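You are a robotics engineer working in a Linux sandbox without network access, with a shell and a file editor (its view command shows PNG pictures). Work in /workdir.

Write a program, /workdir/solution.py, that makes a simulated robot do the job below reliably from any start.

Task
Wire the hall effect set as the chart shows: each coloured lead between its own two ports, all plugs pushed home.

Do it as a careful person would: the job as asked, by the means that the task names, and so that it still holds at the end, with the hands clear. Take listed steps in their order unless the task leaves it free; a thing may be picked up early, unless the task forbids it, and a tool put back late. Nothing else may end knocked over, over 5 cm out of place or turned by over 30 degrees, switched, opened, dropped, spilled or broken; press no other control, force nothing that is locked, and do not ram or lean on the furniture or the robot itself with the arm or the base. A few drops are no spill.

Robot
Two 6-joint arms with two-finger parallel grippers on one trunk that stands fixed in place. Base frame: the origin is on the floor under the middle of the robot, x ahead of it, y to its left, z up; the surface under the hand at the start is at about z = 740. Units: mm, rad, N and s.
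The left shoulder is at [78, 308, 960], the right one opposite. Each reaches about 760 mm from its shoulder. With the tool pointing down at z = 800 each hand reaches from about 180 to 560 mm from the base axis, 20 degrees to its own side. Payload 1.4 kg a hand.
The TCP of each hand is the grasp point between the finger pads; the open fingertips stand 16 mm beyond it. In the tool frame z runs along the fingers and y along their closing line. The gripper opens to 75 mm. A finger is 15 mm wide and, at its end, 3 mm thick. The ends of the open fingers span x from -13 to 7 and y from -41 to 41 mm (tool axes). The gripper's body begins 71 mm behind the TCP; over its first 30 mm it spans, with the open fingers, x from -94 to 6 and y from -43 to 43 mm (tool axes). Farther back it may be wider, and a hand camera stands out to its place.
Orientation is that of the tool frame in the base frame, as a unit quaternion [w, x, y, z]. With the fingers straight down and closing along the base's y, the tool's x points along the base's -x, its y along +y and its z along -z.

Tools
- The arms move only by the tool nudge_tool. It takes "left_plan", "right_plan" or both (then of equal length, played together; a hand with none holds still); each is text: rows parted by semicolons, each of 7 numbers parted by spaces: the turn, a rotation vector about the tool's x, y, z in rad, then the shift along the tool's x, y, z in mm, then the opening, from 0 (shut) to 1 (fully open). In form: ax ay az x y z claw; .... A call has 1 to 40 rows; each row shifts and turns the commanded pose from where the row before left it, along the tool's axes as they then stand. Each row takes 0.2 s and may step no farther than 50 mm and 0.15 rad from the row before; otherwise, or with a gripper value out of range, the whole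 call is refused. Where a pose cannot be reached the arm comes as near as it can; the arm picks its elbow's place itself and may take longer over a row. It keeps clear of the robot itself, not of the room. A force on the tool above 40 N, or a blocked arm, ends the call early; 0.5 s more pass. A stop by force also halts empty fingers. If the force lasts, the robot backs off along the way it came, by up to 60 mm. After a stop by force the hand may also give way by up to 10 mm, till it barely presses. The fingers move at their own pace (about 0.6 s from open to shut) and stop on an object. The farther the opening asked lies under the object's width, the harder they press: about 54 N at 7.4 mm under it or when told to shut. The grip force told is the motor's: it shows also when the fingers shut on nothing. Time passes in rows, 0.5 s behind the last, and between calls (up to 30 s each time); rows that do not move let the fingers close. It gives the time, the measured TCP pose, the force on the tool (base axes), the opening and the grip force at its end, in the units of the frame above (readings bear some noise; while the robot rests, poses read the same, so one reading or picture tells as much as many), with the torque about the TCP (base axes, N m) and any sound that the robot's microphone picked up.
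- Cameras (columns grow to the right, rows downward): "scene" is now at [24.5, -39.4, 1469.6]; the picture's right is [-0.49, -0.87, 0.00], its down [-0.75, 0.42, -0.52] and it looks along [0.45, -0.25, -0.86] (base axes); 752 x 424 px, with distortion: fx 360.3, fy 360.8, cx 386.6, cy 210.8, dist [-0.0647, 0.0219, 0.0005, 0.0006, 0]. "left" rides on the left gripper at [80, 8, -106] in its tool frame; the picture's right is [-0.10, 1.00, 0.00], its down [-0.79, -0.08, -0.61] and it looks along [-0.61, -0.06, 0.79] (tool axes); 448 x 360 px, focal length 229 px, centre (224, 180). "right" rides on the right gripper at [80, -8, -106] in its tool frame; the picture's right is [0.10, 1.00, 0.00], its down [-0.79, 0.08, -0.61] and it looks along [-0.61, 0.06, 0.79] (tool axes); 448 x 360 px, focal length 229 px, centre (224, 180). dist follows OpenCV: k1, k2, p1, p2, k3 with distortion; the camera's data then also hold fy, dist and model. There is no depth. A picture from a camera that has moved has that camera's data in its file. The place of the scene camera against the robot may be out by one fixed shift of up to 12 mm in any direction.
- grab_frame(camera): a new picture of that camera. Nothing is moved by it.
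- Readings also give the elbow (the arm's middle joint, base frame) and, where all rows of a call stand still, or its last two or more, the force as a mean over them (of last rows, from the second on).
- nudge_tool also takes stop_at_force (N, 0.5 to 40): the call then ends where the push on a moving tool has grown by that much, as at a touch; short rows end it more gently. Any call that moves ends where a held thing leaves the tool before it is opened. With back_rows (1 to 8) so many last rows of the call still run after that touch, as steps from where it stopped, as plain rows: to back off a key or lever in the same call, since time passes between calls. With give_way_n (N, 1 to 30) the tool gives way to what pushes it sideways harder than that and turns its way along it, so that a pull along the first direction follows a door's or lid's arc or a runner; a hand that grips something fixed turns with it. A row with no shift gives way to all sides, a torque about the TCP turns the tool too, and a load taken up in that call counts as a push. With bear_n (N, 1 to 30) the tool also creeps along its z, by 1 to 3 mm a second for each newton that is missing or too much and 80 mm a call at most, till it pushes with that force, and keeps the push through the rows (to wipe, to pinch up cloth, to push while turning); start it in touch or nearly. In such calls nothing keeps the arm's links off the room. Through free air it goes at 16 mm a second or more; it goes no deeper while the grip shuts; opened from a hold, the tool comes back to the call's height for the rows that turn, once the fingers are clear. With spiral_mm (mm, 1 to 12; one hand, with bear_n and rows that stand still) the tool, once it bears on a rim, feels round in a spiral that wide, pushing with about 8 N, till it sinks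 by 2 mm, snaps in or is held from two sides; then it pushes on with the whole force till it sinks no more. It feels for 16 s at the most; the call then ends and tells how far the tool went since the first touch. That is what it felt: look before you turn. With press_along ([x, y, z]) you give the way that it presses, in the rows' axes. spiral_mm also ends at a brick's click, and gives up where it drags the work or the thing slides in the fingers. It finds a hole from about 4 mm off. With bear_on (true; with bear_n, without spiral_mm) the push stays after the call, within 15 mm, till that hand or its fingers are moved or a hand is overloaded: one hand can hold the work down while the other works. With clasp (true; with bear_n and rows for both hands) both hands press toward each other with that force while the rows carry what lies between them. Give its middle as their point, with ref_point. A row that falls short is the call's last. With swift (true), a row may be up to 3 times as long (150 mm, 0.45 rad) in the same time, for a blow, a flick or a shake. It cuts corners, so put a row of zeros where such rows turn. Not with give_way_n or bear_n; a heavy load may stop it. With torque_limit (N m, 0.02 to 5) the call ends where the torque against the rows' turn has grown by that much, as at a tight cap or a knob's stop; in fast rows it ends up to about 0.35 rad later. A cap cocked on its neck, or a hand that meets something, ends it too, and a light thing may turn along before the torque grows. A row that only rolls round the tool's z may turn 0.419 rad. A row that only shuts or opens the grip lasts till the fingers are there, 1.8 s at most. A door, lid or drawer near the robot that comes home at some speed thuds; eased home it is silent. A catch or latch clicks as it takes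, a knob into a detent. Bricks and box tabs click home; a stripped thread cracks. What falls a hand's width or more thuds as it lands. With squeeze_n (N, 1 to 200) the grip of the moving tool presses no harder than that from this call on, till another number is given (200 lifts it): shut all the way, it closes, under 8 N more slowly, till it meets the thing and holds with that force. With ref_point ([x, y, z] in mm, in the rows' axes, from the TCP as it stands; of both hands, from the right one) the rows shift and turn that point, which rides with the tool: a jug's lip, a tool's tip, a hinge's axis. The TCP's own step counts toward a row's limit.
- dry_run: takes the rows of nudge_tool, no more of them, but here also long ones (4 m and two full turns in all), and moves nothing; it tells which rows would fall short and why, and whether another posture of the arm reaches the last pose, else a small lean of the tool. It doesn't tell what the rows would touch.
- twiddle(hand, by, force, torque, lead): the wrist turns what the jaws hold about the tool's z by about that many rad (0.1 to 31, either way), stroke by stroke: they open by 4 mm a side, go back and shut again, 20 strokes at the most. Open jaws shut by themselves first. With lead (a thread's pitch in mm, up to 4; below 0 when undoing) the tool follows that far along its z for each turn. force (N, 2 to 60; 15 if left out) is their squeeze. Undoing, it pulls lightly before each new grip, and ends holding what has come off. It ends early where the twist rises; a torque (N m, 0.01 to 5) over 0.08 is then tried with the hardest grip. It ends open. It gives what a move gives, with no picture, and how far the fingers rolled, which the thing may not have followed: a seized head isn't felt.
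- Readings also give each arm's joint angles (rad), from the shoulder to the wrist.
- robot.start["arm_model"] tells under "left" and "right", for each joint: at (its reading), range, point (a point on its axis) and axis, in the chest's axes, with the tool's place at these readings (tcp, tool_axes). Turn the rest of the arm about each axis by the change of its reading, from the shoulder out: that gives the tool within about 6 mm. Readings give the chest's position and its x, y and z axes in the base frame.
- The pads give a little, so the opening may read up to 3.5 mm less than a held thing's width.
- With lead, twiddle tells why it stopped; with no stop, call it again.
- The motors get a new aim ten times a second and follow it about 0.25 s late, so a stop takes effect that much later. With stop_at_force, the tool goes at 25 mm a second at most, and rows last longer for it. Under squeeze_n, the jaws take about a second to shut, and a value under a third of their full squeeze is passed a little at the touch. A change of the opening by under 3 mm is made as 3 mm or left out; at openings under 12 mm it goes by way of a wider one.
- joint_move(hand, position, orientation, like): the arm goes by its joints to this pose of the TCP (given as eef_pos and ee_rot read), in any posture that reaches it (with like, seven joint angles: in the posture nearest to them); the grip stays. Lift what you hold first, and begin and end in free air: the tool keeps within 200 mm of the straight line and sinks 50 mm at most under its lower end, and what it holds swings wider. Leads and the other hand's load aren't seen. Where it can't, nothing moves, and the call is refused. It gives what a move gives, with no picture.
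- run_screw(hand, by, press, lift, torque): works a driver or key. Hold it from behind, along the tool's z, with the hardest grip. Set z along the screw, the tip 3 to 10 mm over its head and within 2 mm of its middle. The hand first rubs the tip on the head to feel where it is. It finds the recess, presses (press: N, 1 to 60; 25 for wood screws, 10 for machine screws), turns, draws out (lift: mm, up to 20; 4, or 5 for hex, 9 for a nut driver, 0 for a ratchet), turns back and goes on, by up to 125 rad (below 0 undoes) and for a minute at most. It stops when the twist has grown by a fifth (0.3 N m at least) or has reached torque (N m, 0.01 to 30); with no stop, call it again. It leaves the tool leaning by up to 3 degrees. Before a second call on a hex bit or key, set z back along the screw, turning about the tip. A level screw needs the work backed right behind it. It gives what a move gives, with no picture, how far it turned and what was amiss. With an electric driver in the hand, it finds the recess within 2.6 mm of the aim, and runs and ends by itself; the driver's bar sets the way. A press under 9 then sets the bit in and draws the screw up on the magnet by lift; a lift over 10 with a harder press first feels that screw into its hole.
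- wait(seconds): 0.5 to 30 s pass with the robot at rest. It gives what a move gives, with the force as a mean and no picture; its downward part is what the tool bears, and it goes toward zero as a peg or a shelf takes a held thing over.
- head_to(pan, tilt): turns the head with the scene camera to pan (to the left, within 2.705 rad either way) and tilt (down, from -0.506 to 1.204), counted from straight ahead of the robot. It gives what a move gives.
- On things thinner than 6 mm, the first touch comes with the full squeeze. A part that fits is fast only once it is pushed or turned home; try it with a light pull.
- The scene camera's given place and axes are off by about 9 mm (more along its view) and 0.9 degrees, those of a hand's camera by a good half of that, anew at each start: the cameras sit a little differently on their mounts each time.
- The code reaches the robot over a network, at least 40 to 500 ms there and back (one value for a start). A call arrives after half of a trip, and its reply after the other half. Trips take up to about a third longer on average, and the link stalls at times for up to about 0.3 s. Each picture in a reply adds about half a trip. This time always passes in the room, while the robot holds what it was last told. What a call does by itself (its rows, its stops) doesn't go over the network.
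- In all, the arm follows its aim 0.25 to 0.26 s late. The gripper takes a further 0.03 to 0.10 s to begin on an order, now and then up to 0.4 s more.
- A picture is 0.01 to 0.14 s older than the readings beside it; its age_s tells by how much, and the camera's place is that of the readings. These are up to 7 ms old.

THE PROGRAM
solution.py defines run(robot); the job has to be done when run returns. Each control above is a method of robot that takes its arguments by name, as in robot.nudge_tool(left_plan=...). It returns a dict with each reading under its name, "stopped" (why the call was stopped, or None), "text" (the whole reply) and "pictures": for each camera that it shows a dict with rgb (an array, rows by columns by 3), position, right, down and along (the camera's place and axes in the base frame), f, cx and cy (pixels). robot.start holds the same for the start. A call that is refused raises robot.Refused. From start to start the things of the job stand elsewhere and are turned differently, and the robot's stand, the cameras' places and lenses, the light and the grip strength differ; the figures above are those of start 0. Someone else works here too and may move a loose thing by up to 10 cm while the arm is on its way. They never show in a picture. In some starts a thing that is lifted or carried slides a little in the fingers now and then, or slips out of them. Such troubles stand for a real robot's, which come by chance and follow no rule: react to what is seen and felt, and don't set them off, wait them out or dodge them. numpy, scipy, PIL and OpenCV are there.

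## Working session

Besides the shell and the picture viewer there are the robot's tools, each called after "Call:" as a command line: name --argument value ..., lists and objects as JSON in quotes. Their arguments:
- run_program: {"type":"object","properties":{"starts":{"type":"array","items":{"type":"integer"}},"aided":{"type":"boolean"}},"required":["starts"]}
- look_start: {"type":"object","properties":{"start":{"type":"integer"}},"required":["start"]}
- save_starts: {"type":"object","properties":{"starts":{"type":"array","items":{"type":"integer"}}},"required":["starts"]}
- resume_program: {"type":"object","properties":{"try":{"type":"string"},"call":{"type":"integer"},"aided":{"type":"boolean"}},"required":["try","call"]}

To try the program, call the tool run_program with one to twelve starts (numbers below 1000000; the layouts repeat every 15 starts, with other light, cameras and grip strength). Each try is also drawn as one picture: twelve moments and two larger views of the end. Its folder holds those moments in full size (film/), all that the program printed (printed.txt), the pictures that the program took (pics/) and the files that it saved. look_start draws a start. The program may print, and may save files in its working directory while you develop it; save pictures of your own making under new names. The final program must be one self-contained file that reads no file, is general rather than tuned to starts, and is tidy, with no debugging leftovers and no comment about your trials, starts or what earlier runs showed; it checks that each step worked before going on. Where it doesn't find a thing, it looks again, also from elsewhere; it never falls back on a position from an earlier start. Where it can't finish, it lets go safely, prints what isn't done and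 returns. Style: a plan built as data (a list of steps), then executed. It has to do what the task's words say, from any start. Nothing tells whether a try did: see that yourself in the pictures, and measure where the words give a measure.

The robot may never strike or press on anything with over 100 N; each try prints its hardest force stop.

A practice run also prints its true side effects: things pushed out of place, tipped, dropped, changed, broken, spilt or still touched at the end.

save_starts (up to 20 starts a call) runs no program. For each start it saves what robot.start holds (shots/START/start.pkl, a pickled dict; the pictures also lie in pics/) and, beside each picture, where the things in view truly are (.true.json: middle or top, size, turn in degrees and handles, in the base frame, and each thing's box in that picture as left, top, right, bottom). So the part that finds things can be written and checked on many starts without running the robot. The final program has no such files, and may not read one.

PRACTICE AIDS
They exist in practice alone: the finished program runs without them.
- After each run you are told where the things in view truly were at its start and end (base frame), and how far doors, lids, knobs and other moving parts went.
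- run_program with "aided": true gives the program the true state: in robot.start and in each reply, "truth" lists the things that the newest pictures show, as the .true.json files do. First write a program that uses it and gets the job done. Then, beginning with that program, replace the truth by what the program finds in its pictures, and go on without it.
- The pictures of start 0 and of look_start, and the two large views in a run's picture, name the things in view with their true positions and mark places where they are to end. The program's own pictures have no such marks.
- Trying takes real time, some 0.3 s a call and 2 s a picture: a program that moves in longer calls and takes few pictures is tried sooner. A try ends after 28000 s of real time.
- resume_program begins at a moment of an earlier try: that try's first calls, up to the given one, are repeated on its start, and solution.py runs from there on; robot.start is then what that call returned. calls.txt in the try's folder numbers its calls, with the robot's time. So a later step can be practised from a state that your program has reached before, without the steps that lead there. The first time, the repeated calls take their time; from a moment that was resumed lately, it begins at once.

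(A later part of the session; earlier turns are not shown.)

```bash
cd /workdir; cp -r src keep/src_034; cp keep/final_031.py solution.py; rm -rf src; cp -r keep/src_031 src; cat src/*.py | diff - solution.py && echo same; sed -n 1,420p solution.py
```

```text
same
"""Wires the hall effect set: each coloured lead between the two ports that the chart shows for it.

The scene camera finds the boxes, the chart and the loose plugs. Each arm calibrates itself on the sockets with its
own camera. A tangled lead is first lifted clear of the others. Each plug is then taken from the table, brought to its
port, felt into the hole and pushed until it snaps in. In the end the hands' cameras check that all plugs are home.
Units are mm, rad and N.
"""

import collections
import contextlib
import copy
import itertools
import math

import cv2
import numpy as np
from scipy import ndimage
from scipy.optimize import least_squares

# ---------------------------------------------------------------- geometry


def turn(vector):
    """Rotation matrix of a rotation vector."""
    return cv2.Rodrigues(np.asarray(vector, float))[0]


def turn_vector(matrix):
    """Rotation vector of a rotation matrix (turns below half a circle)."""
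    skew = np.array([matrix[2, 1] - matrix[1, 2], matrix[0, 2] - matrix[2, 0], matrix[1, 0] - matrix[0, 1]]) / 2
    size = np.linalg.norm(skew)
    return skew * (math.atan2(size, (np.trace(matrix) - 1) / 2) / size if size > 1e-12 else 1.0)


def pose(position, rotation=None):
    result = np.eye(4)
    result[:3, 3] = position
    if rotation is not None:
        result[:3, :3] = rotation
    return result


def inverse(frame):
    return pose(-frame[:3, :3].T @ frame[:3, 3], frame[:3, :3].T)


def apply(frame, points):
    return np.asarray(points, float) @ frame[:3, :3].T + frame[:3, 3]


def shifted(frame, shift):
    return pose(frame[:3, 3] + shift, frame[:3, :3])


def small_pose(six):
    return pose(six[:3], turn(six[3:]))


def difference(to, start):
    """Shift and turn, in base axes, that lead from one pose to another."""
    return np.r_[to[:3, 3] - start[:3, 3], turn_vector(to[:3, :3] @ start[:3, :3].T)]


def between(start, to, share):
    step = difference(to, start) * share
    return pose(start[:3, 3] + step[:3], turn(step[3:]) @ start[:3, :3])


def unit(vector):
    return np.asarray(vector, float) / np.linalg.norm(vector)


def heading(yaw):
    return np.array([math.cos(yaw), math.sin(yaw), 0.0])


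def wrap(angle):
    return (angle + math.pi) % (2 * math.pi) - math.pi


def hand_rotation(yaw, tilt):
    """Fingers down, leaning by tilt toward the heading yaw, and closing across it."""
    return turn([0, 0, yaw]) @ turn([0, -tilt, 0]) @ np.diag([-1.0, 1.0, -1.0])


def yaw_rotations(yaws):
    cos, sin, zero = np.cos(yaws), np.sin(yaws), np.zeros_like(yaws)
    return np.stack([cos, -sin, zero, sin, cos, zero, zero, zero, zero + 1], axis=-1).reshape(-1, 3, 3)


def grid(*axes):
    return np.stack(np.meshgrid(*axes, indexing="ij"), axis=-1).reshape(-1, len(axes))


def from_quaternion(quaternion):
    w, *vector = unit(quaternion)
    size = np.linalg.norm(vector)
    return turn(np.array(vector) / max(size, 1e-12) * 2 * math.atan2(size, w))


def to_quaternion(matrix):
    vector = cv2.Rodrigues(matrix)[0].ravel()
    angle = np.linalg.norm(vector)
    return [math.cos(angle / 2), *(float(v) for v in vector / max(angle, 1e-12) * math.sin(angle / 2))]


# ---------------------------------------------------------------- pictures


def camera_pose(picture):
    u, _, vt = np.linalg.svd(np.array([picture["right"], picture["down"], picture["along"]], float).T)
    return pose(picture["position"], u @ vt)


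class View:
    """A picture with the best known pose of its camera."""

    def __init__(self, picture, frame=None):
        self.rgb = np.asarray(picture["rgb"], np.float32)
        self.grey = self.rgb.mean(axis=2)
        self.frame = camera_pose(picture) if frame is None else frame
        self.focal = np.array([picture["f"], picture.get("fy", picture["f"])], float)
        self.centre = np.array([picture["cx"], picture["cy"]], float) - 0.5
        self.dist = np.array(picture.get("dist", np.zeros(5)), float)

    def moved(self, frame):
        """The same picture with another pose of its camera."""
        other = copy.copy(self)
        other.frame = frame
        return other

    def distort(self, flat):
        k1, k2, p1, p2, k3 = self.dist
        x, y = flat[..., 0], flat[..., 1]
        r2 = np.minimum(x * x + y * y, 2.5)
        radial = 1 + r2 * (k1 + r2 * (k2 + r2 * k3))
        return np.stack([x * radial + 2 * p1 * x * y + p2 * (r2 + 2 * x * x),
                         y * radial + 2 * p2 * x * y + p1 * (r2 + 2 * y * y)], axis=-1)

    def project(self, points):
        local = apply(inverse(self.frame), points)
        flat = local[..., :2] / np.maximum(local[..., 2:], 1e-3)
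        return (self.distort(flat) if self.dist.any() else flat) * self.focal + self.centre

    def rays(self, pixels):
        wanted = (np.asarray(pixels, float) - self.centre) / self.focal
        flat = wanted.copy()
        for _ in range(8 if self.dist.any() else 0):
            flat += wanted - self.distort(flat)
        return np.concatenate([flat, np.ones_like(flat[..., :1])], axis=-1) @ self.frame[:3, :3].T

    def on_plane(self, pixels, point, normal):
        rays, eye = self.rays(pixels), self.frame[:3, 3]
        return eye + rays * (np.dot(np.asarray(point) - eye, normal) / (rays @ np.asarray(normal, float)))[..., None]

    def sees(self, pixels, margin=0):
        height, width = self.grey.shape
        return np.all((pixels >= margin) & (pixels <= np.array([width, height]) - 1 - margin), axis=-1)


def sample(image, pixels, outside=0.0):
    """Interpolated values of an image at an array of pixels."""
    flat = np.clip(pixels, -1e4, 1e4).astype(np.float32).reshape(-1, 2)
    block = np.resize(flat, (-(-len(flat) // 256), 256, 2))
    border = [float(outside)] * 4
    values = cv2.remap(image, block, None, cv2.INTER_LINEAR, borderMode=cv2.BORDER_CONSTANT, borderValue=border)
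    return values.reshape((-1,) + image.shape[2:])[:len(flat)].reshape(pixels.shape[:-1] + image.shape[2:])


def plane_grid(origin, across, down, columns, rows):
    """Points origin + column * across + row * down, as an array of rows by columns."""
    return origin + np.asarray(columns)[None, :, None] * across + np.asarray(rows)[:, None, None] * down


def peaks(score, least, apart):
    """Rows and columns of the local maxima above least, the best first."""
    found = np.argwhere((score == ndimage.maximum_filter(score, size=apart)) & (score > least))
    return found[np.argsort(-score[tuple(found.T)])]


def peak_offset(score, row, column):
    """Where between the cells a maximum lies, as (rows, columns)."""
    offsets = []
    for line, at in ((score[:, column], row), (score[row], column)):
        bend = 2 * line[at] - line[at - 1] - line[at + 1] if 0 < at < len(line) - 1 else 0
        offsets.append((line[at + 1] - line[at - 1]) / (2 * bend) if bend > 1e-9 else 0.0)
    return np.array(offsets)


def correlate(image, pattern, mask, grain=1.0):
    """Normalised correlation with a pattern under a mask, at each place of the image."""
    mask = (mask / mask.sum()).astype(np.float32)
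    pattern = pattern - (pattern * mask).sum()
    pattern = (pattern * mask / math.sqrt((pattern ** 2 * mask).sum())).astype(np.float32)
    image = image - image.mean()
    spread = cv2.filter2D(image * image, -1, mask) - cv2.filter2D(image, -1, mask) ** 2
    return cv2.filter2D(image, -1, pattern) / np.sqrt(np.maximum(spread, 0) + grain ** 2)


# ---------------------------------------------------------------- the set in pictures

# The bench frame has its origin on the table under the middle of the three boxes' fronts; x points into the boxes.
TABLE_HEIGHT, BOX_HEIGHT, BOX_DEPTH, ROW_END, PORT_HEIGHT = 740.0, 70.0, 100.0, 325.0, 35.0
MAT_END, MAT_FRONT = 425.0, -335.0
PORT_NAMES = ["GUARD", "OUT+", "OUT-", "SHIELD", "1", "2", "3", "4", "PROBE", "HI", "LO", "FIELD"]
PORTS = grid([0], [290, 245, 200, 112.5, 67.5, 22.5, -22.5, -67.5, -112.5, -200, -245, -290], [PORT_HEIGHT])
ON_STAGE = np.abs(PORTS[:, 1]) < 150          # light rings on the dark stage; the others are dark on cream
AHEAD, LEFT, UP = np.eye(3)


def level_pose(x, y, z, yaw):
    return pose([x, y, z], turn([0, 0, yaw]))


def box_probes():
    """Points on and around the three boxes, and how light each should look."""
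    stage, sides = np.arange(-140, 141, 20.0), np.r_[np.arange(170, 321, 15.0), np.arange(-320, -169, 15.0)]
    patches = [(grid([5, 50, 95], stage[np.abs(stage) > 45], [BOX_HEIGHT]), -0.8),
               (grid([0], stage, [6, 20]), -1.0),
               (grid([5, 13, 55], sides, [BOX_HEIGHT]), 1.2),
               (grid([25, 45, 75, 95], [-320, -170, 170, 320], [BOX_HEIGHT]), 1.2),
               (grid([0], sides, [8, 20, 64]), 0.2),
               (grid([-7], stage, [0]), -0.1),
               (grid([106], sides, [BOX_HEIGHT]), 0.0),
               (grid([5, 25, 45, 75, 95], [-330, 330], [BOX_HEIGHT]), 0.0),
               (grid([25, 45, 75], [-160, -150, 150, 160], [BOX_HEIGHT]), -0.3)]
    lights = np.concatenate([[light] * len(points) for points, light in patches])
    return np.vstack([points for points, _ in patches]), lights


def find_bench(view, near=None):
    """The bench frame in the frame of a scene picture, and how well the boxes fit there (1 at best)."""
    probes, lights = box_probes()
    lights = unit(lights - lights.mean())
    steps = np.linspace(-1, 1, 5)
    tries = grid(np.arange(400, 701, 20.0), np.arange(-260, 261, 20.0), np.arange(-0.3, 0.31, 0.075))
    if near is not None:
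        tries = np.r_[near[:2, 3], math.atan2(near[1, 0], near[0, 0])] + grid(steps * 20, steps * 20, steps * 0.03)
    for blur, span in ((5, 14.0), (3, 6.0), (1.7, 2.5), (1.3, 1.0), (1.3, 0.0)):
        origins = np.c_[tries[:, :2], [TABLE_HEIGHT] * len(tries)]
        points = probes @ yaw_rotations(tries[:, 2]).transpose(0, 2, 1) + origins[:, None]
        values = sample(cv2.GaussianBlur(view.grey, (0, 0), blur), view.project(points), view.grey.mean())
        scores = values @ lights / (values.std(axis=1) * math.sqrt(len(lights)) + 30)
        x, y, yaw = tries[scores.argmax()]
        tries = grid(x + steps * span, y + steps * span, yaw + steps * span / 250)
    return level_pose(x, y, TABLE_HEIGHT, yaw), scores.max()


def socket_pattern(on_stage, scale):
    """How a socket looks at so many cells a millimetre, and the cells that count."""
    steps = np.arange(-int(10.5 * scale), int(10.5 * scale) + 1) / scale
    radius = np.hypot(*np.meshgrid(steps, steps))
    ring, hole = (1 / (1 + np.exp((radius - size) / 0.45)) for size in (7.0, 2.5))
    return ring - hole if on_stage else -ring, radius < 10


def socket_candidates(view):
    """Pixels that look like sockets, each with whether it is of the stage's kind."""
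    face = plane_grid(UP * PORT_HEIGHT, -LEFT, -UP, np.arange(-400, 400.0), np.arange(-75, 75.0))
    pixels = view.project(face)
    image = sample(view.grey, pixels)
    found = []
    for on_stage in (False, True):
        score = correlate(image, *socket_pattern(on_stage, 1), grain=4.0)
        found += [(pixels[row, column], on_stage) for row, column in peaks(score, 0.7, 9)[:14]]
    return found


def locate_socket(view, pixel, on_stage, hidden):
    """The exact pixel of a socket near a pixel, or None where it is not seen whole."""
    steps = np.arange(-42, 43) / 3
    middle = view.on_plane(pixel, np.zeros(3), AHEAD)
    pixels = view.project(plane_grid(middle, -LEFT, -UP, steps, steps))
    rim = pixels[18:67:4, 18:67:4]
    if not view.sees(rim).all() or sample(hidden, rim, 1.0).mean() > 0.04:
        return None
    score = correlate(sample(view.grey, pixels), *socket_pattern(on_stage, 3), grain=4.0)[33:52, 33:52]
    row, column = np.unravel_index(score.argmax(), score.shape)
    down, right = (np.array([row, column]) + peak_offset(score, row, column) - 9) / 3
    return view.project(middle - UP * down - LEFT * right) if score.max() > 0.82 else None


def find_sockets(view, hidden, ports, doubt):
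    """Pixels of those of the ports that a hand's picture shows, if its camera is turned by up to doubt rad."""
    found = socket_candidates(view)
    if not found or not ports:
        return {}
    eye, ports = view.frame[:3, 3], np.array(ports)
    seen = view.rays(np.array([pixel for pixel, _ in found]))
    seen /= np.linalg.norm(seen, axis=1, keepdims=True)
    distance = np.linalg.norm(PORTS[ports] - eye, axis=1)
    wanted = (PORTS[ports] - eye) / distance[:, None]
    alike = np.array([[on_stage == ON_STAGE[port] for port in ports] for _, on_stage in found])
    pairs = np.argwhere(alike & (np.linalg.norm(seen[:, None] - wanted, axis=2) < doubt))
    best, matches, twist = 0.0, [], np.eye(3)
    for (a, i), (b, j) in itertools.combinations_with_replacement(pairs.tolist(), 2):
        if (a == b) != (i == j):
            continue
        u, _, vt = np.linalg.svd(wanted[[i, j]].T @ seen[[a, b]] + 1e-3 * np.eye(3))
        rotation = u @ np.diag([1, 1, np.linalg.det(u @ vt)]) @ vt
        misses = np.where(alike, np.linalg.norm((seen @ rotation.T)[:, None] - wanted, axis=2) * distance, 99)
        near = np.flatnonzero(misses.min(axis=0) < 4 + 30 * doubt)
        score = np.sum(1 - misses.min(axis=0)[near] / 25) - 0.8 * (np.linalg.norm(turn_vector(rotation)) / doubt) ** 2
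        if score > best:
            best, matches, twist = score, [(ports[k], found[misses[:, k].argmin()][0]) for k in near], rotation
    turned = view.moved(pose(eye, twist @ view.frame[:3, :3]))
    exact = {int(port): locate_socket(turned, pixel, ON_STAGE[port], hidden) for port, pixel in matches}
    return {port: pixel for port, pixel in exact.items() if pixel is not None}


# A finger as convex parts; each point is tool x, distance out from the pad, tool z.
FINGER_TIP = np.array([6.0, 1.2, 16.0])
BETWEEN_TIPS = FINGER_TIP * [1, 0, 1]
FINGER_WAIST = np.array([[-29, 0, -12], [-29, 6, -12], [6, 0, -12], [6, 7, -12.0]])
FINGER_END = np.vstack([[[6, 0, 16], [6, 2.4, 16], [-5, 0, 16], [-5, 2.4, 16]], FINGER_WAIST])
FINGER_ROOT = np.vstack([FINGER_WAIST, [[7, 24, -53], [6, 25, -64], [6, 0, -64], [-66, 0, -64]]])
PALM = grid([-94.0, 6], [-43.0, 43], [-101.0, -62])


def on_finger(points, opening, way):
    """Points of the finger model in the tool frame; way is 1 or -1, the finger's side."""
    return (points + LEFT * opening / 2) * [1, way, 1]


def outline_mask(view, parts, scale=1, corner=(0, 0), size=None):
    """Where convex parts cover the picture, or a window of it drawn scale times as fine."""
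    mask = np.zeros(size or view.grey.shape, np.uint8)
    for points in parts:
        pixels = np.clip((view.project(points) - corner + 0.5) * scale - 0.5, -5e3, 5e3)
        cv2.fillConvexPoly(mask, cv2.convexHull(np.round(pixels * 16).astype(np.int32)), 1, shift=4)
    return mask.astype(np.float32)


def hand_mask(view, opening):
    """Where the gripper hides the picture; the view's frame is the camera's pose on the tool."""
    fingers = [on_finger(part, opening, way) for part in (FINGER_END, FINGER_ROOT) for way in (-1, 1)]
    return outline_mask(view, fingers + [PALM])


def find_fingertips(view, opening, reach):
    """Pixels of the fingertips that stand out clearly; the view's frame is the camera's pose on the tool."""
    tips = {}
    for way in (-1, 1):
        expected = view.project(on_finger(FINGER_TIP, opening, way))
        column, row = np.round(expected).astype(int)
        shape = outline_mask(view, [on_finger(FINGER_END, opening, way)], 4, (column - 9, row - 5), (80, 76))
        shape = cv2.GaussianBlur(cv2.resize(shape, (19, 20), interpolation=cv2.INTER_AREA), (0, 0), 0.6)
        window = np.log(view.grey[row - 5 - reach:row + 15 + reach, column - 9 - reach:column + 10 + reach] + 25)
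        score = cv2.matchTemplate(window, -shape, cv2.TM_CCOEFF_NORMED)
        down, right = np.unravel_index(score.argmax(), score.shape)
        if score.max() > 0.9 and 0 < min(down, right) and max(down, right) < 2 * reach:
            tips[way] = expected + (np.array([down, right]) + peak_offset(score, down, right) - reach)[::-1]
    return tips


# ---------------------------------------------------------------- leads and plugs in pictures

# A plug's frame has its origin in the middle of the sleeve and its x axis toward the pin.
SLEEVE_RADIUS, SLEEVE_END, PIN_TIP, BOOT_END = 5.5, 15.0, 31.0, -25.0
CORD_RADIUS, CORD_LENGTH, CORD_STEP = 2.0, 350.0, 5.0
HUES = {"red": (2, 0.95), "yellow": (50, 1.0), "green": (132, 0.48), "blue": (-138, 0.78)}   # degrees, strength
COLOURS = [*HUES, "white", "black"]


def plain_ground(rgb, mask, window):
    """The colour of the plain surface that fills most of the mask, with its shading but without thin things on it."""
    overall = np.median(rgb[mask] if mask.any() else rgb.reshape(-1, 3), axis=0)
    local = cv2.medianBlur(np.where(mask[..., None], rgb, overall).astype(np.uint8), window).astype(np.float32)
    return np.maximum(cv2.blur(local, (window // 3, window // 3)), 0.3 * overall + 1).astype(np.float32)


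def chroma(rgb, hue):
    """How far the colours go toward a hue (in degrees), and how far aside from it."""
    a, b = rgb[..., 0] - (rgb[..., 1] + rgb[..., 2]) / 2, (rgb[..., 1] - rgb[..., 2]) * 0.866
    cos, sin = math.cos(math.radians(hue)), math.sin(math.radians(hue))
    return a * cos + b * sin, np.abs(b * cos - a * sin)


def colour_shares(rgb, ground):
    """For each lead colour, how much of each pixel has it (0 to 1), against a grey ground."""
    ratio = rgb / ground
    light = ratio.mean(axis=-1)
    shares = {}
    for colour, (hue, strength) in HUES.items():
        toward, aside = chroma(ratio, hue)
        shares[colour] = (toward - 1.7 * np.maximum(aside - 0.04, 0) - 0.08) / (0.7 * strength)
    tint = np.hypot(*chroma(ratio, 0))
    brightest = np.clip(255 / ground.mean(axis=-1) - 1, 0.18, 0.6)
    shares["white"] = (ratio.min(axis=-1) - 1.05) / (0.65 * brightest) - np.maximum(tint - 0.25 * light, 0) * 4
    shares["black"] = (0.72 - light) / 0.32 - np.maximum(tint - 0.1, 0) * 6
    return {colour: np.clip(share, 0, 1).astype(np.float32) for colour, share in shares.items()}


def table_mask(view, hidden=0.0):
    """Where a picture shows the table in front of the boxes and beside them."""
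    boxes = outline_mask(view, [grid([-1, BOX_DEPTH], [-ROW_END, ROW_END], [0, BOX_HEIGHT])])
    rows, columns = np.indices(view.grey.shape)
    rays = view.rays(np.stack([columns, rows], axis=-1))
    reach = view.frame[0, 3] + rays[..., 0] * view.frame[2, 3] / np.maximum(-rays[..., 2], 1e-3)
    return (rays[..., 2] < -0.1) & (reach < BOX_DEPTH) & (boxes + hidden == 0)


def table_shares(view, window, hidden=0.0):
    """The colour shares of what lies on the table; not a number elsewhere."""
    on_table = table_mask(view, hidden)
    shares = colour_shares(view.rgb, plain_ground(view.rgb, on_table, window))
    return {colour: np.where(on_table, share, np.nan) for colour, share in shares.items()}


def read_chart(view):
    """The two ports of each colour, from the row of twelve dots on the chart behind the boxes; None if unclear."""
    slots = np.array([0, 1, 2, 4, 5, 6, 7, 8, 9, 11, 12, 13.0])
    upright = plane_grid(np.array([220.0, 330, 380]), -LEFT, -UP, np.arange(0, 660, 2.0), np.arange(0, 310, 2.0))
    sheet = sample(view.rgb, view.project(upright))
    middle = sheet[30:130, 90:240].reshape(-1, 3)
    paper = np.median(middle[middle.sum(axis=1) >= np.median(middle.sum(axis=1))], axis=0)
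    shares = colour_shares(sheet, paper + 1)
    inked = [colour for colour in COLOURS if colour != "white"]
    dots = np.stack([cv2.GaussianBlur(shares[colour], (0, 0), 2.0) for colour in inked], axis=-1)
    spots = np.vstack([peaks(dots[..., k], 0.3, 7)[:10, ::-1] for k in range(len(inked))]).astype(float)
```

```bash
cd /workdir; sed -n 420,880p solution.py
```

```text
    spots = np.vstack([peaks(dots[..., k], 0.3, 7)[:10, ::-1] for k in range(len(inked))]).astype(float)
    lines = [a + (slots - first)[:, None] * (b - a) / apart
             for a, b in itertools.permutations(spots, 2) for apart in range(4, 14)
             if 12 < (b[0] - a[0]) / apart < 20 and abs(b[1] - a[1]) < 0.12 * (b[0] - a[0])
             for first in slots if first + apart in slots]
    if not lines:
        return None
    values = np.stack([sample(dots[..., k].copy(), np.array(lines)) for k in range(len(inked))], axis=-1)
    best = values[np.sort(values, axis=1)[:, -2:].sum(axis=(1, 2)).argmax()]
    names = [inked[ink.argmax()] if ink.max() > 0.3 else "white" for ink in best]
    chart = {colour: [port for port, name in enumerate(names) if name == colour] for colour in COLOURS}
    return chart if all(len(ports) == 2 for ports in chart.values()) else None


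def plug_probes(eyes, slack):
    """Points inside and outside a plug's outline, in its frame, for cameras at eyes (in that frame).

    Gives the points (cameras by points by 3) and, for each, its part of the outline and its sign.
    """
    distance = np.linalg.norm(eyes, axis=1, keepdims=True)
    across = np.linalg.norm(eyes[:, 1:], axis=1, keepdims=True)
    toward = eyes * [0, 1, 1] / across
    side = np.cross([1.0, 0, 0], toward)
    stretch = slack * distance / across
    behind = np.where(eyes[:, :1] < 0, 1.0, -1.0)
    points, parts, signs = [], [], []

    def add(part, sign, along, aside, raised=0.0):
        points.append(np.array([1.0, 0, 0]) * along + side * aside + toward * raised)
        parts.append(part)
        signs.append(sign)

    for way in (-1, 1):
        for along in (-12, -6, 0, 6, 12):
            add("side", 1, along, way * (SLEEVE_RADIUS - slack))
            add("side", -1, along, way * (SLEEVE_RADIUS + slack))
            add("core", 1, along, way * 1.5)
        for aside in (2.6, 3.6):
            rim = behind * math.sqrt(SLEEVE_RADIUS ** 2 - aside ** 2)
            add("front", 1, SLEEVE_END - stretch, way * aside, rim)
            add("front", -1, SLEEVE_END + stretch, way * aside, rim)
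        for along in (20, 26):
            add("ahead", -1, along + stretch, way * 3.2, behind * 4)
        for along, radius in ((-19, 3.9), (-23, 3.1)):
            add("boot", 1, along, way * max(radius - slack, 0))
            add("boot", -1, along, way * (radius + slack), -behind * 2)
    for along in (36, 42):
        add("ahead", -1, along + stretch, 0)
    for along in (-27, -31):
        add("cord", 1, along, 0)
    return np.stack(points, axis=1), np.array(parts), np.array(signs)


PART_WEIGHTS = {"side": 0.3, "core": 0.22, "front": 0.2, "boot": 0.16, "cord": 0.12, "ahead": 0.25}


def plug_scores(view, share, origins, rotations, slack):
    """How well plugs at these poses fit a colour's share of the picture; 1 is a perfect fit."""
    eyes = np.einsum("nij,ni->nj", rotations, view.frame[:3, 3] - origins)
    probes, parts, signs = plug_probes(eyes, slack)
    values = sample(share, view.project(origins[:, None] + probes @ rotations.transpose(0, 2, 1)), np.nan)
    values = np.where(np.isnan(values), 0.3, values)
    weights = np.array([sign * PART_WEIGHTS[part] / np.sum((parts == part) & (signs == sign))
                        for part, sign in zip(parts, signs)])
    return values @ weights


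def trace_cord(view, share, start, yaw, length):
    """Points, CORD_STEP apart, along the cord that leaves a point of the table in a direction, as far as it is seen."""
    paths, yaws, scores, seen = np.array([[[*start[:2], CORD_RADIUS]]]), np.array([yaw]), np.zeros(1), np.ones((1, 1))
    for _ in range(int(length / CORD_STEP)):
        parents, bends = grid(np.arange(len(paths)), np.linspace(-0.6, 0.6, 9)).T
        parents = parents.astype(int)
        yaws = yaws[parents] + bends
        ends = paths[parents, -1] + yaw_rotations(yaws)[:, :, 0] * CORD_STEP
        values = np.minimum(np.nan_to_num(sample(share, view.project(ends), np.nan), nan=0.25), 0.8)
        values *= (ends[:, 0] < -12) | (np.abs(ends[:, 1]) > ROW_END + 12)
        again = np.linalg.norm(paths[parents, :-4] - ends[:, None], axis=2) < 5
        scores = scores[parents] + values * ~again.any(axis=1) - 1.5 * bends ** 2
        order = np.argsort(-scores)
        cells = np.round(np.c_[ends[order, :2] / 2, yaws[order] / 0.25])
        kept = order[np.sort(np.unique(cells, axis=0, return_index=True)[1])[:80]]
        paths = np.concatenate([paths[parents[kept]], ends[kept, None]], axis=1)
        yaws, scores, seen = yaws[kept], scores[kept], np.c_[seen[parents[kept]], values[kept]]
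    return paths[0, :np.cumsum(seen[0] - 0.35).argmax() + 1]


class Plug:
    """A plug as seen lying on the table."""

    name, radius, lead = "plug", SLEEVE_RADIUS, 0.0
    widths = (8.0, 11.6)          # what the opening reads with it held

    def __init__(self, colour, position, yaw, score=1.0):
        self.colour, self.position, self.yaw, self.score = colour, np.asarray(position, float), wrap(yaw), score
        self.frame = level_pose(*position, yaw)

    def __repr__(self):
        x, y, _ = self.position
        return f"{self.colour} {self.name} at {x:.0f}, {y:.0f}, turned {math.degrees(self.yaw):.0f}"

    def at(self, position):
        """The same piece at another place of the table."""
        moved = copy.copy(self)
        Plug.__init__(moved, self.colour, [*position[:2], self.radius], self.yaw, self.score)
        return moved

    def plug(self):
        """The plug that lies at this piece."""
        return self

    def cord(self, view, share, length):
        return trace_cord(view, share, apply(self.frame, AHEAD * BOOT_END), self.yaw + math.pi, length)

    def seen_in(self, view, share):
        """The same plug as a closer picture shows it; None if it is not there."""
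        x, y, _ = self.position
        found = find_plugs(view, share, self.colour, table_area(x - 45, x + 45, y - 45, y + 45), 4, self.yaw)
        near = [plug for plug in found if plug.score > 0.55 and abs(wrap(plug.yaw - self.yaw)) < 0.6]
        return min(near, key=lambda plug: np.linalg.norm(plug.position - self.position), default=None)

    def laid(self, place):
        """Where it lies when the plug lies at a place."""
        return place


class Cord(Plug):
    """A straight bit of cord on the table, headed toward its loose plug, whose middle is lead mm further along."""

    name, radius, widths = "cord", CORD_RADIUS, (0.45, 4.6)

    def __init__(self, colour, position, yaw, score, lead):
        super().__init__(colour, position, yaw, score)
        self.lead, self.trail = lead, 0.9 * min(lead, 130)

    def plug(self):
        return Plug(self.colour, self.position + heading(self.yaw) * self.trail, self.yaw)

    def seen_in(self, view, share):
        asides, turns = grid(np.arange(-20, 21.0), np.arange(-0.6, 0.61, 0.1)).T
        middles = apply(self.frame, LEFT * asides[:, None])
        rotations = yaw_rotations(self.yaw + turns)
        probes = grid(np.arange(-12, 13, 4.0), [-5, -0.7, 0.7, 5], [0]) @ rotations.transpose(0, 2, 1)
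        values = np.nan_to_num(sample(share, view.project(middles[:, None] + probes))).reshape(len(turns), -1, 4)
        scores = values.mean(axis=1) @ [-0.5, 0.5, 0.5, -0.5]
        best = (scores - np.abs(asides) / 70 - np.abs(turns) / 5).argmax()
        cord = Cord(self.colour, middles[best], self.yaw + turns[best], scores[best], self.lead)
        return cord if cord.score > 0.5 else None

    def laid(self, place):
        return Cord(self.colour, place.position - heading(place.yaw) * self.trail, place.yaw, 1.0, self.lead)


def fit_lying_plug(view, share, colour, position, yaws, span):
    """The best fitting plug within span mm of a position, from rough to fine."""
    pixel = np.linalg.norm(position - view.frame[:3, 3]) / view.focal[0]
    steps = np.linspace(-1, 1, 5)
    for fine in (0, 1, 2, 3):
        slack = max(0.9 * pixel, (2.6, 1.8, 1.2, 0.9)[fine])
        tries = grid(steps * span, steps * span * (0.6 if fine else 0.5), yaws)
        rotations = yaw_rotations(tries[:, 2])
        origins = position + rotations[:, :, 0] * tries[:, :1] + rotations[:, :, 1] * tries[:, 1:2]
        scores = plug_scores(view, share, origins, rotations, slack)
        best = scores.argmax()
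        position, yaw = origins[best], tries[best, 2]
        yaws, span = yaw + steps * (0.16, 0.08, 0.04, 0.0)[fine], (3.6, 1.8, 0.9, 0.0)[fine]
    score = plug_scores(view, share, position[None], yaw_rotations(np.array([yaw])), max(1.2 * pixel, 1.8))[0]
    return Plug(colour, position, yaw, float(score))


def find_plugs(view, share, colour, area, most, likely_yaw=None):
    """Plugs of one colour that lie in an area of the table, the best fit first; the cord tells which end is which."""
    flat = np.nan_to_num(sample(share, view.project(area)))
    disc = cv2.getStructuringElement(cv2.MORPH_ELLIPSE, (11, 11)).astype(np.float32)
    thick = cv2.filter2D(flat, -1, disc / disc.sum())
    stout = cv2.GaussianBlur(np.maximum(thick - 0.45, 0), (0, 0), 5) * (thick > 0.45)
    stout *= cv2.blur(flat, (41, 41)) < 0.7

    def merit(plug):
        expected = 0 if likely_yaw is None else math.cos(plug.yaw - likely_yaw)
        return plug.score + 0.025 * len(plug.cord(view, share, 50)) + 0.08 * expected

    plugs = []
    for row, column in peaks(stout, 0.02, 13)[:most]:
        plug = fit_lying_plug(view, share, colour, area[row, column], np.radians(np.arange(0, 360, 12.0)), 7.0)
        if plug.score > 0.3:
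            reversed_yaws = plug.yaw + math.pi + np.linspace(-0.2, 0.2, 3)
            plugs += [plug, fit_lying_plug(view, share, colour, plug.position, reversed_yaws, 10.0)]
    kept = []
    for plug in sorted(plugs, key=merit, reverse=True):
        offsets = [apply(inverse(better.frame), plug.position) for better in kept]
        if all(abs(along) > 30 or abs(aside) > 8 for along, aside, _ in offsets):
            kept.append(plug)
    return kept


def table_area(x_from, x_to, y_from, y_to):
    """Points 1 mm apart at the height of a lying plug's axis."""
    return plane_grid(UP * SLEEVE_RADIUS, LEFT, AHEAD, np.arange(y_from, y_to), np.arange(x_from, x_to))


def clutter(view, shares, piece, points, slop):
    """How much of other things, shadows aside, lies at a grid of points in the frame of a plug or cord."""
    pixels = view.project(apply(piece.frame, points))
    seen = {colour: np.nan_to_num(sample(share, pixels)) for colour, share in shares.items()}
    beyond = np.abs(points[..., 1]) - piece.radius
    seen[piece.colour] *= beyond > 2 * slop
    patches, _ = ndimage.label(seen["black"] > 0.6)
    sizes = np.bincount(patches[beyond > 3 * slop], minlength=patches.max() + 1)
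    seen["black"] *= (patches > 0) & (sizes[patches] > 10)
    return np.clip(np.max(list(seen.values()), axis=0) * 2 - 0.5, 0, 1)


# The edges of a held plug: place along it, radius, degrees to both sides of its top, weight, whether on its outline.
HELD_EDGES = [(14.5, 5.4, (7, 25, 43, 60), 1.6, 1), (11, 5.4, (90,), 0.2, 1), (-15, 5.4, (10, 35, 60), 0.3, 0),
              (-15, 5.4, (90, 110, 130), 0.3, 1), (-20, 3.5, (100,), 0.12, 1), (-23, 3.1, (100,), 0.12, 1),
              (-25, 2.9, (100, 130), 0.3, 1), (-25, 2.9, (12, 40), 0.2, 0), (-30, 1.9, (90,), 0.5, 1)]


def likeness(ratio, colour):
    """How like a lead's colour each pixel is, in light or shade; ratio is the picture over the table's colour."""
    if colour not in HUES:
        return np.log(ratio.min(axis=-1) + 0.1) if colour == "white" else -np.log(ratio.max(axis=-1) + 0.1)
    toward, aside = chroma(ratio / (ratio.mean(axis=-1, keepdims=True) + 0.15), HUES[colour][0])
    return np.clip((toward - aside) / HUES[colour][1], 0, 1.5)


def fit_held_plug(view, ground, colour, held):
    """The pose in the tool frame, near held, at which a plug fits the picture of its hand, and how well it fits."""
    along, radius, angle, weight, outline = np.array([
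        (x, r, math.radians(way * a), w / len(angles), on)
        for x, r, angles, w, on in HELD_EDGES for a in angles for way in (-1, 1)]).T
    inner, outer = (np.c_[along, (radius + d) * np.sin(angle), (radius + d) * np.cos(angle)] for d in (-0.72, 0.72))
    beyond = grid([-28, -32], [-4, 4], [0])
    if colour != "black":
        beyond = np.vstack([grid([SLEEVE_END], [-3, 0, 3], [8, 10.5]), beyond])
    by_light = (outline == 0) | ((along > 14) & (colour not in HUES))
    like, light = likeness(view.rgb / ground, colour), np.log(view.grey + 15)
    share = colour_shares(view.rgb, ground)[colour]
    sight = unit(-apply(inverse(held), view.frame[:3, 3]) * [1, 0, 1])
    ways = np.array([np.cross(sight, LEFT), sight, LEFT])
    tries = grid(np.arange(-9, 9.1, 0.75), [0], [-0.5, 0.5], np.arange(-0.45, 0.37, 0.03), [0])
    for span in (1, 1, 0.5, 0.25, 0):
        rotations = np.array([turn([0, -pitch, yaw]) for pitch, yaw in tries[:, 3:]])
        origins = (tries[:, :3] @ ways)[:, None]
        inside, outside, clear = (view.project(apply(held, origins + points @ rotations.transpose(0, 2, 1)))
                                  for points in (inner, outer, beyond))
        edges = np.abs(sample(light, inside) - sample(light, outside))
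        steps = np.where(by_light, edges, sample(like, inside) - sample(like, outside))
        fits = ((0.55 * steps / (np.abs(steps) + 0.4) + 0.45 * edges / (edges + 0.4)) @ weight / weight.sum()
                - 0.04 * sample(share, clear).sum(axis=1))
        best = (fits - 0.02 * np.log1p((tries / [1.5, 3, 0.8, 0.04, 0.04]) ** 2).sum(axis=1)).argmax()
        found = held @ pose(tries[best, :3] @ ways, rotations[best])
        tries = tries[best] + grid(*[[-span, 0, span]] * 5) * [0.6, 3, 0.6, 0.03, 0.06]
    return found, fits[best]


# The edges of a plug seen from its side: their points (along, aside, toward the camera), the way out of it, weight.
SIDE_EDGES = [(grid([-12, -9, -6, -3], [5.5], [0]), LEFT, 0.5), (grid([0, 3, 6, 9], [5.5], [0]), LEFT, 0.5),
              (grid([-15], [4.4, 4.9], [0]), -AHEAD, 1.0), (grid([-15], [0.8, 2.4], [5.2]), -AHEAD, 0.5),
              (grid([15], [3, 4.3], [4]), AHEAD, 0.5), (grid([-25], [2.5], [0]), -AHEAD, 0.3),
              (np.array([[-18, 3.75, 0], [-20, 3.5, 0], [-22, 3.25, 0]]), LEFT, 0.3)]


def standing_out(view, port):
    """How far the plug in a port stands out from home, in a picture from over the row; None if it is unclear."""
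    side = unit(np.cross(view.frame[:3, 3] - PORTS[port], AHEAD))
    outs, fits = np.arange(-6, 15, 0.2), 0.0
    middles = plane_grid(PORTS[port] - AHEAD * SLEEVE_END, -AHEAD, side, outs, np.arange(-9, 9, 0.3))[:, :, None]
    for (points, outward, weight), way in itertools.product(SIDE_EDGES, (-1, 1)):
        axes = np.array([AHEAD, side * way, np.cross(AHEAD, side)])
        inside, outside = (sample(view.rgb, view.project(middles + (points + outward * d) @ axes)) for d in (-0.7, 0.7))
        contrast = (inside - outside) / (inside + outside + 40).mean(axis=-1, keepdims=True)
        step = np.linalg.norm(contrast.mean(axis=2), axis=-1)
        fits = fits + weight * step / (step + 0.25) / (2 * sum(weight for *_, weight in SIDE_EDGES))
    row, column = np.unravel_index(fits.argmax(), fits.shape)
    clear = fits.max() > max(0.33, 0.045 + fits[:, np.abs(outs - outs[column]) > 2.6].max())
    return outs[column] + 0.2 * peak_offset(fits, row, column)[1] if clear else None


class Survey:
    """What a scene picture shows of the leads."""

    def __init__(self, view):
        self.view, self.shares = view, table_shares(view, 15)
        pixels = view.project(table_area(-340, 0, -420, 420)[::4, ::4])
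        self.maps = {colour: np.nan_to_num(sample(cv2.dilate(np.nan_to_num(share), np.ones((2, 2))), pixels)) > 0.45
                     for colour, share in self.shares.items()}

    def plugs(self, colour):
        """The loose plugs of a colour, the surest first; beyond the mat only bright ones whose cord is seen."""
        side, front = (MAT_END + 80, MAT_FRONT - 20) if colour in HUES else (MAT_END - 12, MAT_FRONT + 12)
        share = self.shares[colour]

        def is_loose(plug):
            x, y, _ = plug.position
            off_boxes = max(x + 20, apply(plug.frame, AHEAD * PIN_TIP)[0] - 3) < 0 or abs(y) > ROW_END
            return off_boxes and (abs(y) < MAT_END - 10 or len(plug.cord(self.view, share, 100)) > 18)

        found = find_plugs(self.view, share, colour, table_area(front, 60, -side, side), 10)
        return [plug for plug in found if plug.score > 0.5 and is_loose(plug)]

    def cords(self, colour, plugs, anchors):
        """Straight bits of a lead's cord, traced from its loose plugs and, less surely, from the port that holds it."""
        share = self.shares[colour]
        traces = [(plug.cord(self.view, share, 200), -BOOT_END, 0.7) for plug in plugs]
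        for anchor in anchors:
            start = self.view.on_plane(self.view.project(anchor), np.zeros(3), UP)
            points = trace_cord(self.view, share, start, math.pi, CORD_LENGTH)
            traces.append((points[:15:-1], CORD_LENGTH - BOOT_END - len(points) * CORD_STEP, 0.3))
        found = []
        for points, lead, trust in traces:
            for k in range(3, len(points) - 3, 2):
                before, after = (math.atan2(*(points[n] - points[n + 3])[1::-1]) for n in (k - 3, k))
                bend, to_plug = wrap(after - before), lead + k * CORD_STEP
                if abs(bend) < 0.6 and 55 <= to_plug <= 240:
                    found.append(Cord(colour, points[k], before + bend / 2, trust - abs(bend) / 2, to_plug))
        return found

    def touches(self, colour, others):
        """Whether a lead crosses or lies against one of the other colours."""
        near = ndimage.binary_dilation(self.maps[colour], iterations=2)
        return any((near & self.maps[other])[4:-8].sum() > 1 for other in others)

    def in_front_of(self, port):
        """How much each colour shows right in front of a port; black and white are lost there, and get a guess."""
        steps = np.arange(-12, 13.0)
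        rgb = sample(self.view.rgb, self.view.project(PORTS[port] + grid([-3], steps, steps)))
        shares = colour_shares(rgb, np.median(self.view.rgb[table_mask(self.view)], axis=0))
        return {colour: share.max() - np.median(share) if colour in HUES else 0.3 for colour, share in shares.items()}

    def crowding(self, colour, points):
        """How thickly the other leads lie about these points of the table."""
        others = np.any([cells for name, cells in self.maps.items() if name != colour], axis=0).astype(np.float32)
        return sample(cv2.GaussianBlur(others, (0, 0), 3.2), (points[..., 1::-1] + [420, 340]) / 4, 1.0)


# ---------------------------------------------------------------- the arms

JOINTS = [0, 1, 3, 4, 5, 6]                                            # places of the real joints in the readings
STIFFNESS = np.array([80e3, 80e3, 80e3, 10e3, 10e3, 10e3])             # N mm / rad
FRICTION_LAG = np.array([0.007, 0.026, 0.019, 0.026, 0.018, 0.016])    # first guess of what a joint trails by
JOINT_TOLERANCE = np.array([0.0008, 0.001, 0.001, 0.002, 0.002, 0.006])
JOINT_MARGIN = np.array([0.1, 0.1, 0.1, 0.14, 0.14, 0.16])
STRAIGHT_ELBOW = 0.62                                                  # the elbow is kept more bent than this
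ASTRAY = 8.0                                                           # more than friction keeps the tool off its goal
FULL_OPENING = 75.0
OFFSET, GAIN, PLAY, LOCAL, MOUNT, BENCH = (slice(k, k + 6) for k in range(0, 36, 6))
ERROR_SPREAD = np.r_[[0.025, 0.04, 0.04, 0.06, 0.06, 0.06], [0.025] * 6, [0.0015] * 6,
                     [0.002, 0.0015, 0.0015, 0.003, 0.003, 0.003],
                     [4, 4, 4, 0.007, 0.007, 0.007], [22, 18, 3, 0.001, 0.001, 0.018]]


class Trouble(Exception):
    """A step did not work out; the message says what was seen or felt."""


class Chain:
    """Kinematics of one arm in the base frame."""

    def __init__(self, model, chest):
        self.axes = np.array([unit(model["axis"][j]) for j in JOINTS])
        self.points = np.array([model["point"][j] for j in JOINTS]) + chest
        self.zero = np.array([model["at"][j] for j in JOINTS])
        u, _, vt = np.linalg.svd(np.array(model["tool_axes"]).T)
        self.tool = pose(np.array(model["tcp"]) + chest, u @ vt)
        self.low, self.high = np.array([model["range"][j] for j in JOINTS]).T

    def frames(self, q):
        """Tool pose, joint axes and points on them."""
        rotation, shift = np.eye(3), np.zeros(3)
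        axes, points = np.empty((6, 3)), np.empty((6, 3))
        for j in range(6):
            axes[j], points[j] = rotation @ self.axes[j], rotation @ self.points[j] + shift
            rotation = rotation @ turn(self.axes[j] * (q[j] - self.zero[j]))
            shift = points[j] - rotation @ self.points[j]
        return pose(shift, rotation) @ self.tool, axes, points

    def forward(self, q):
        return self.frames(q)[0]

    def jacobian(self, q):
        tool, axes, points = self.frames(q)
        return tool, np.vstack([np.cross(axes, tool[:3, 3] - points).T, axes.T])

    def solve(self, target, q):
        """Joint angles for a pose, in the posture of q; None where they would come near a limit."""
        q = np.array(q, float)
        for _ in range(18):
            tool, jacobian = self.jacobian(q)
            step = np.linalg.lstsq(jacobian, difference(target, tool), rcond=None)[0]
            size = np.abs(step).max()
            q += step * min(1.0, 0.5 / max(size, 1e-9))
            q[2] = max(q[2], STRAIGHT_ELBOW)
            if size < 1e-4:
                return q if np.all((q > self.low + JOINT_MARGIN) & (q < self.high - JOINT_MARGIN)) else None
        return None


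class Calibration:
    """A Kalman filter over what makes an arm's readings differ from where it is on the bench.

    Each joint has an offset, a gain error, some play, and a local error that fades as the arm travels.
    """

    def __init__(self, chain, camera, middle):
        self.chain, self.camera, self.middle = chain, camera, middle
        self.bench = np.eye(4)
        self.errors = np.zeros(len(ERROR_SPREAD))
        self.errors[PLAY] = 0.002
        self.doubt = np.diag(ERROR_SPREAD ** 2)

    def joints(self, errors, q, taken_up):
        return q + errors[OFFSET] + errors[LOCAL] + errors[GAIN] * (q - self.middle) - errors[PLAY] * taken_up

    def reading(self, joints, taken_up):
        errors = self.errors
        scaled = joints - errors[OFFSET] - errors[LOCAL] + errors[GAIN] * self.middle + errors[PLAY] * taken_up
        return scaled / (1 + errors[GAIN])

    def bench_pose(self, errors):
        return self.bench @ small_pose(errors[BENCH])

    def tool(self, errors, q, taken_up):
        return inverse(self.bench_pose(errors)) @ self.chain.forward(self.joints(errors, q, taken_up))

    def mount(self, errors):
        return self.camera @ small_pose(errors[MOUNT])

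    def travel(self, angle):
        kept = np.ones(len(self.errors))
        kept[LOCAL] = math.exp(-angle / 0.5)
        self.errors = self.errors * kept
        self.doubt = self.doubt * np.outer(kept, kept) + np.diag(ERROR_SPREAD ** 2 * (1 - kept ** 2))

    def spread(self, measure):
        """Standard deviations of a function of the errors."""
        root = np.linalg.cholesky(self.doubt)
        value = measure(self.errors)
        return np.linalg.norm([(measure(self.errors + 0.01 * column) - value) * 100 for column in root.T], axis=0)

    def learn(self, misfit, limit=5.0):
        """Takes in a measurement, given as its misfit in standard deviations, unless it belies what is known."""
        root = np.linalg.cholesky(self.doubt)
        fit = least_squares(lambda z: np.r_[z, misfit(self.errors + root @ z)], np.zeros(len(root)),
                            method="lm", max_nfev=400)
        count = len(fit.fun) - len(root)
        if 2 * fit.cost > limit ** 2 + 2 * count:
            return False
        self.errors = self.errors + root @ fit.x
        self.doubt = root @ np.linalg.inv(fit.jac.T @ fit.jac) @ root.T
        return True


class Arm:
    """One arm, steered in the bench frame, with its errors and its friction made up for joint by joint."""

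    def __init__(self, robot, side):
        self.robot, self.side, self.outward = robot, side, 1 if side == "left" else -1
        self.chain = Chain(robot.start["arm_model"][side], np.round(robot.start["chest position"]))
        self.sounds, self.sockets, self.other = [], {}, None
```

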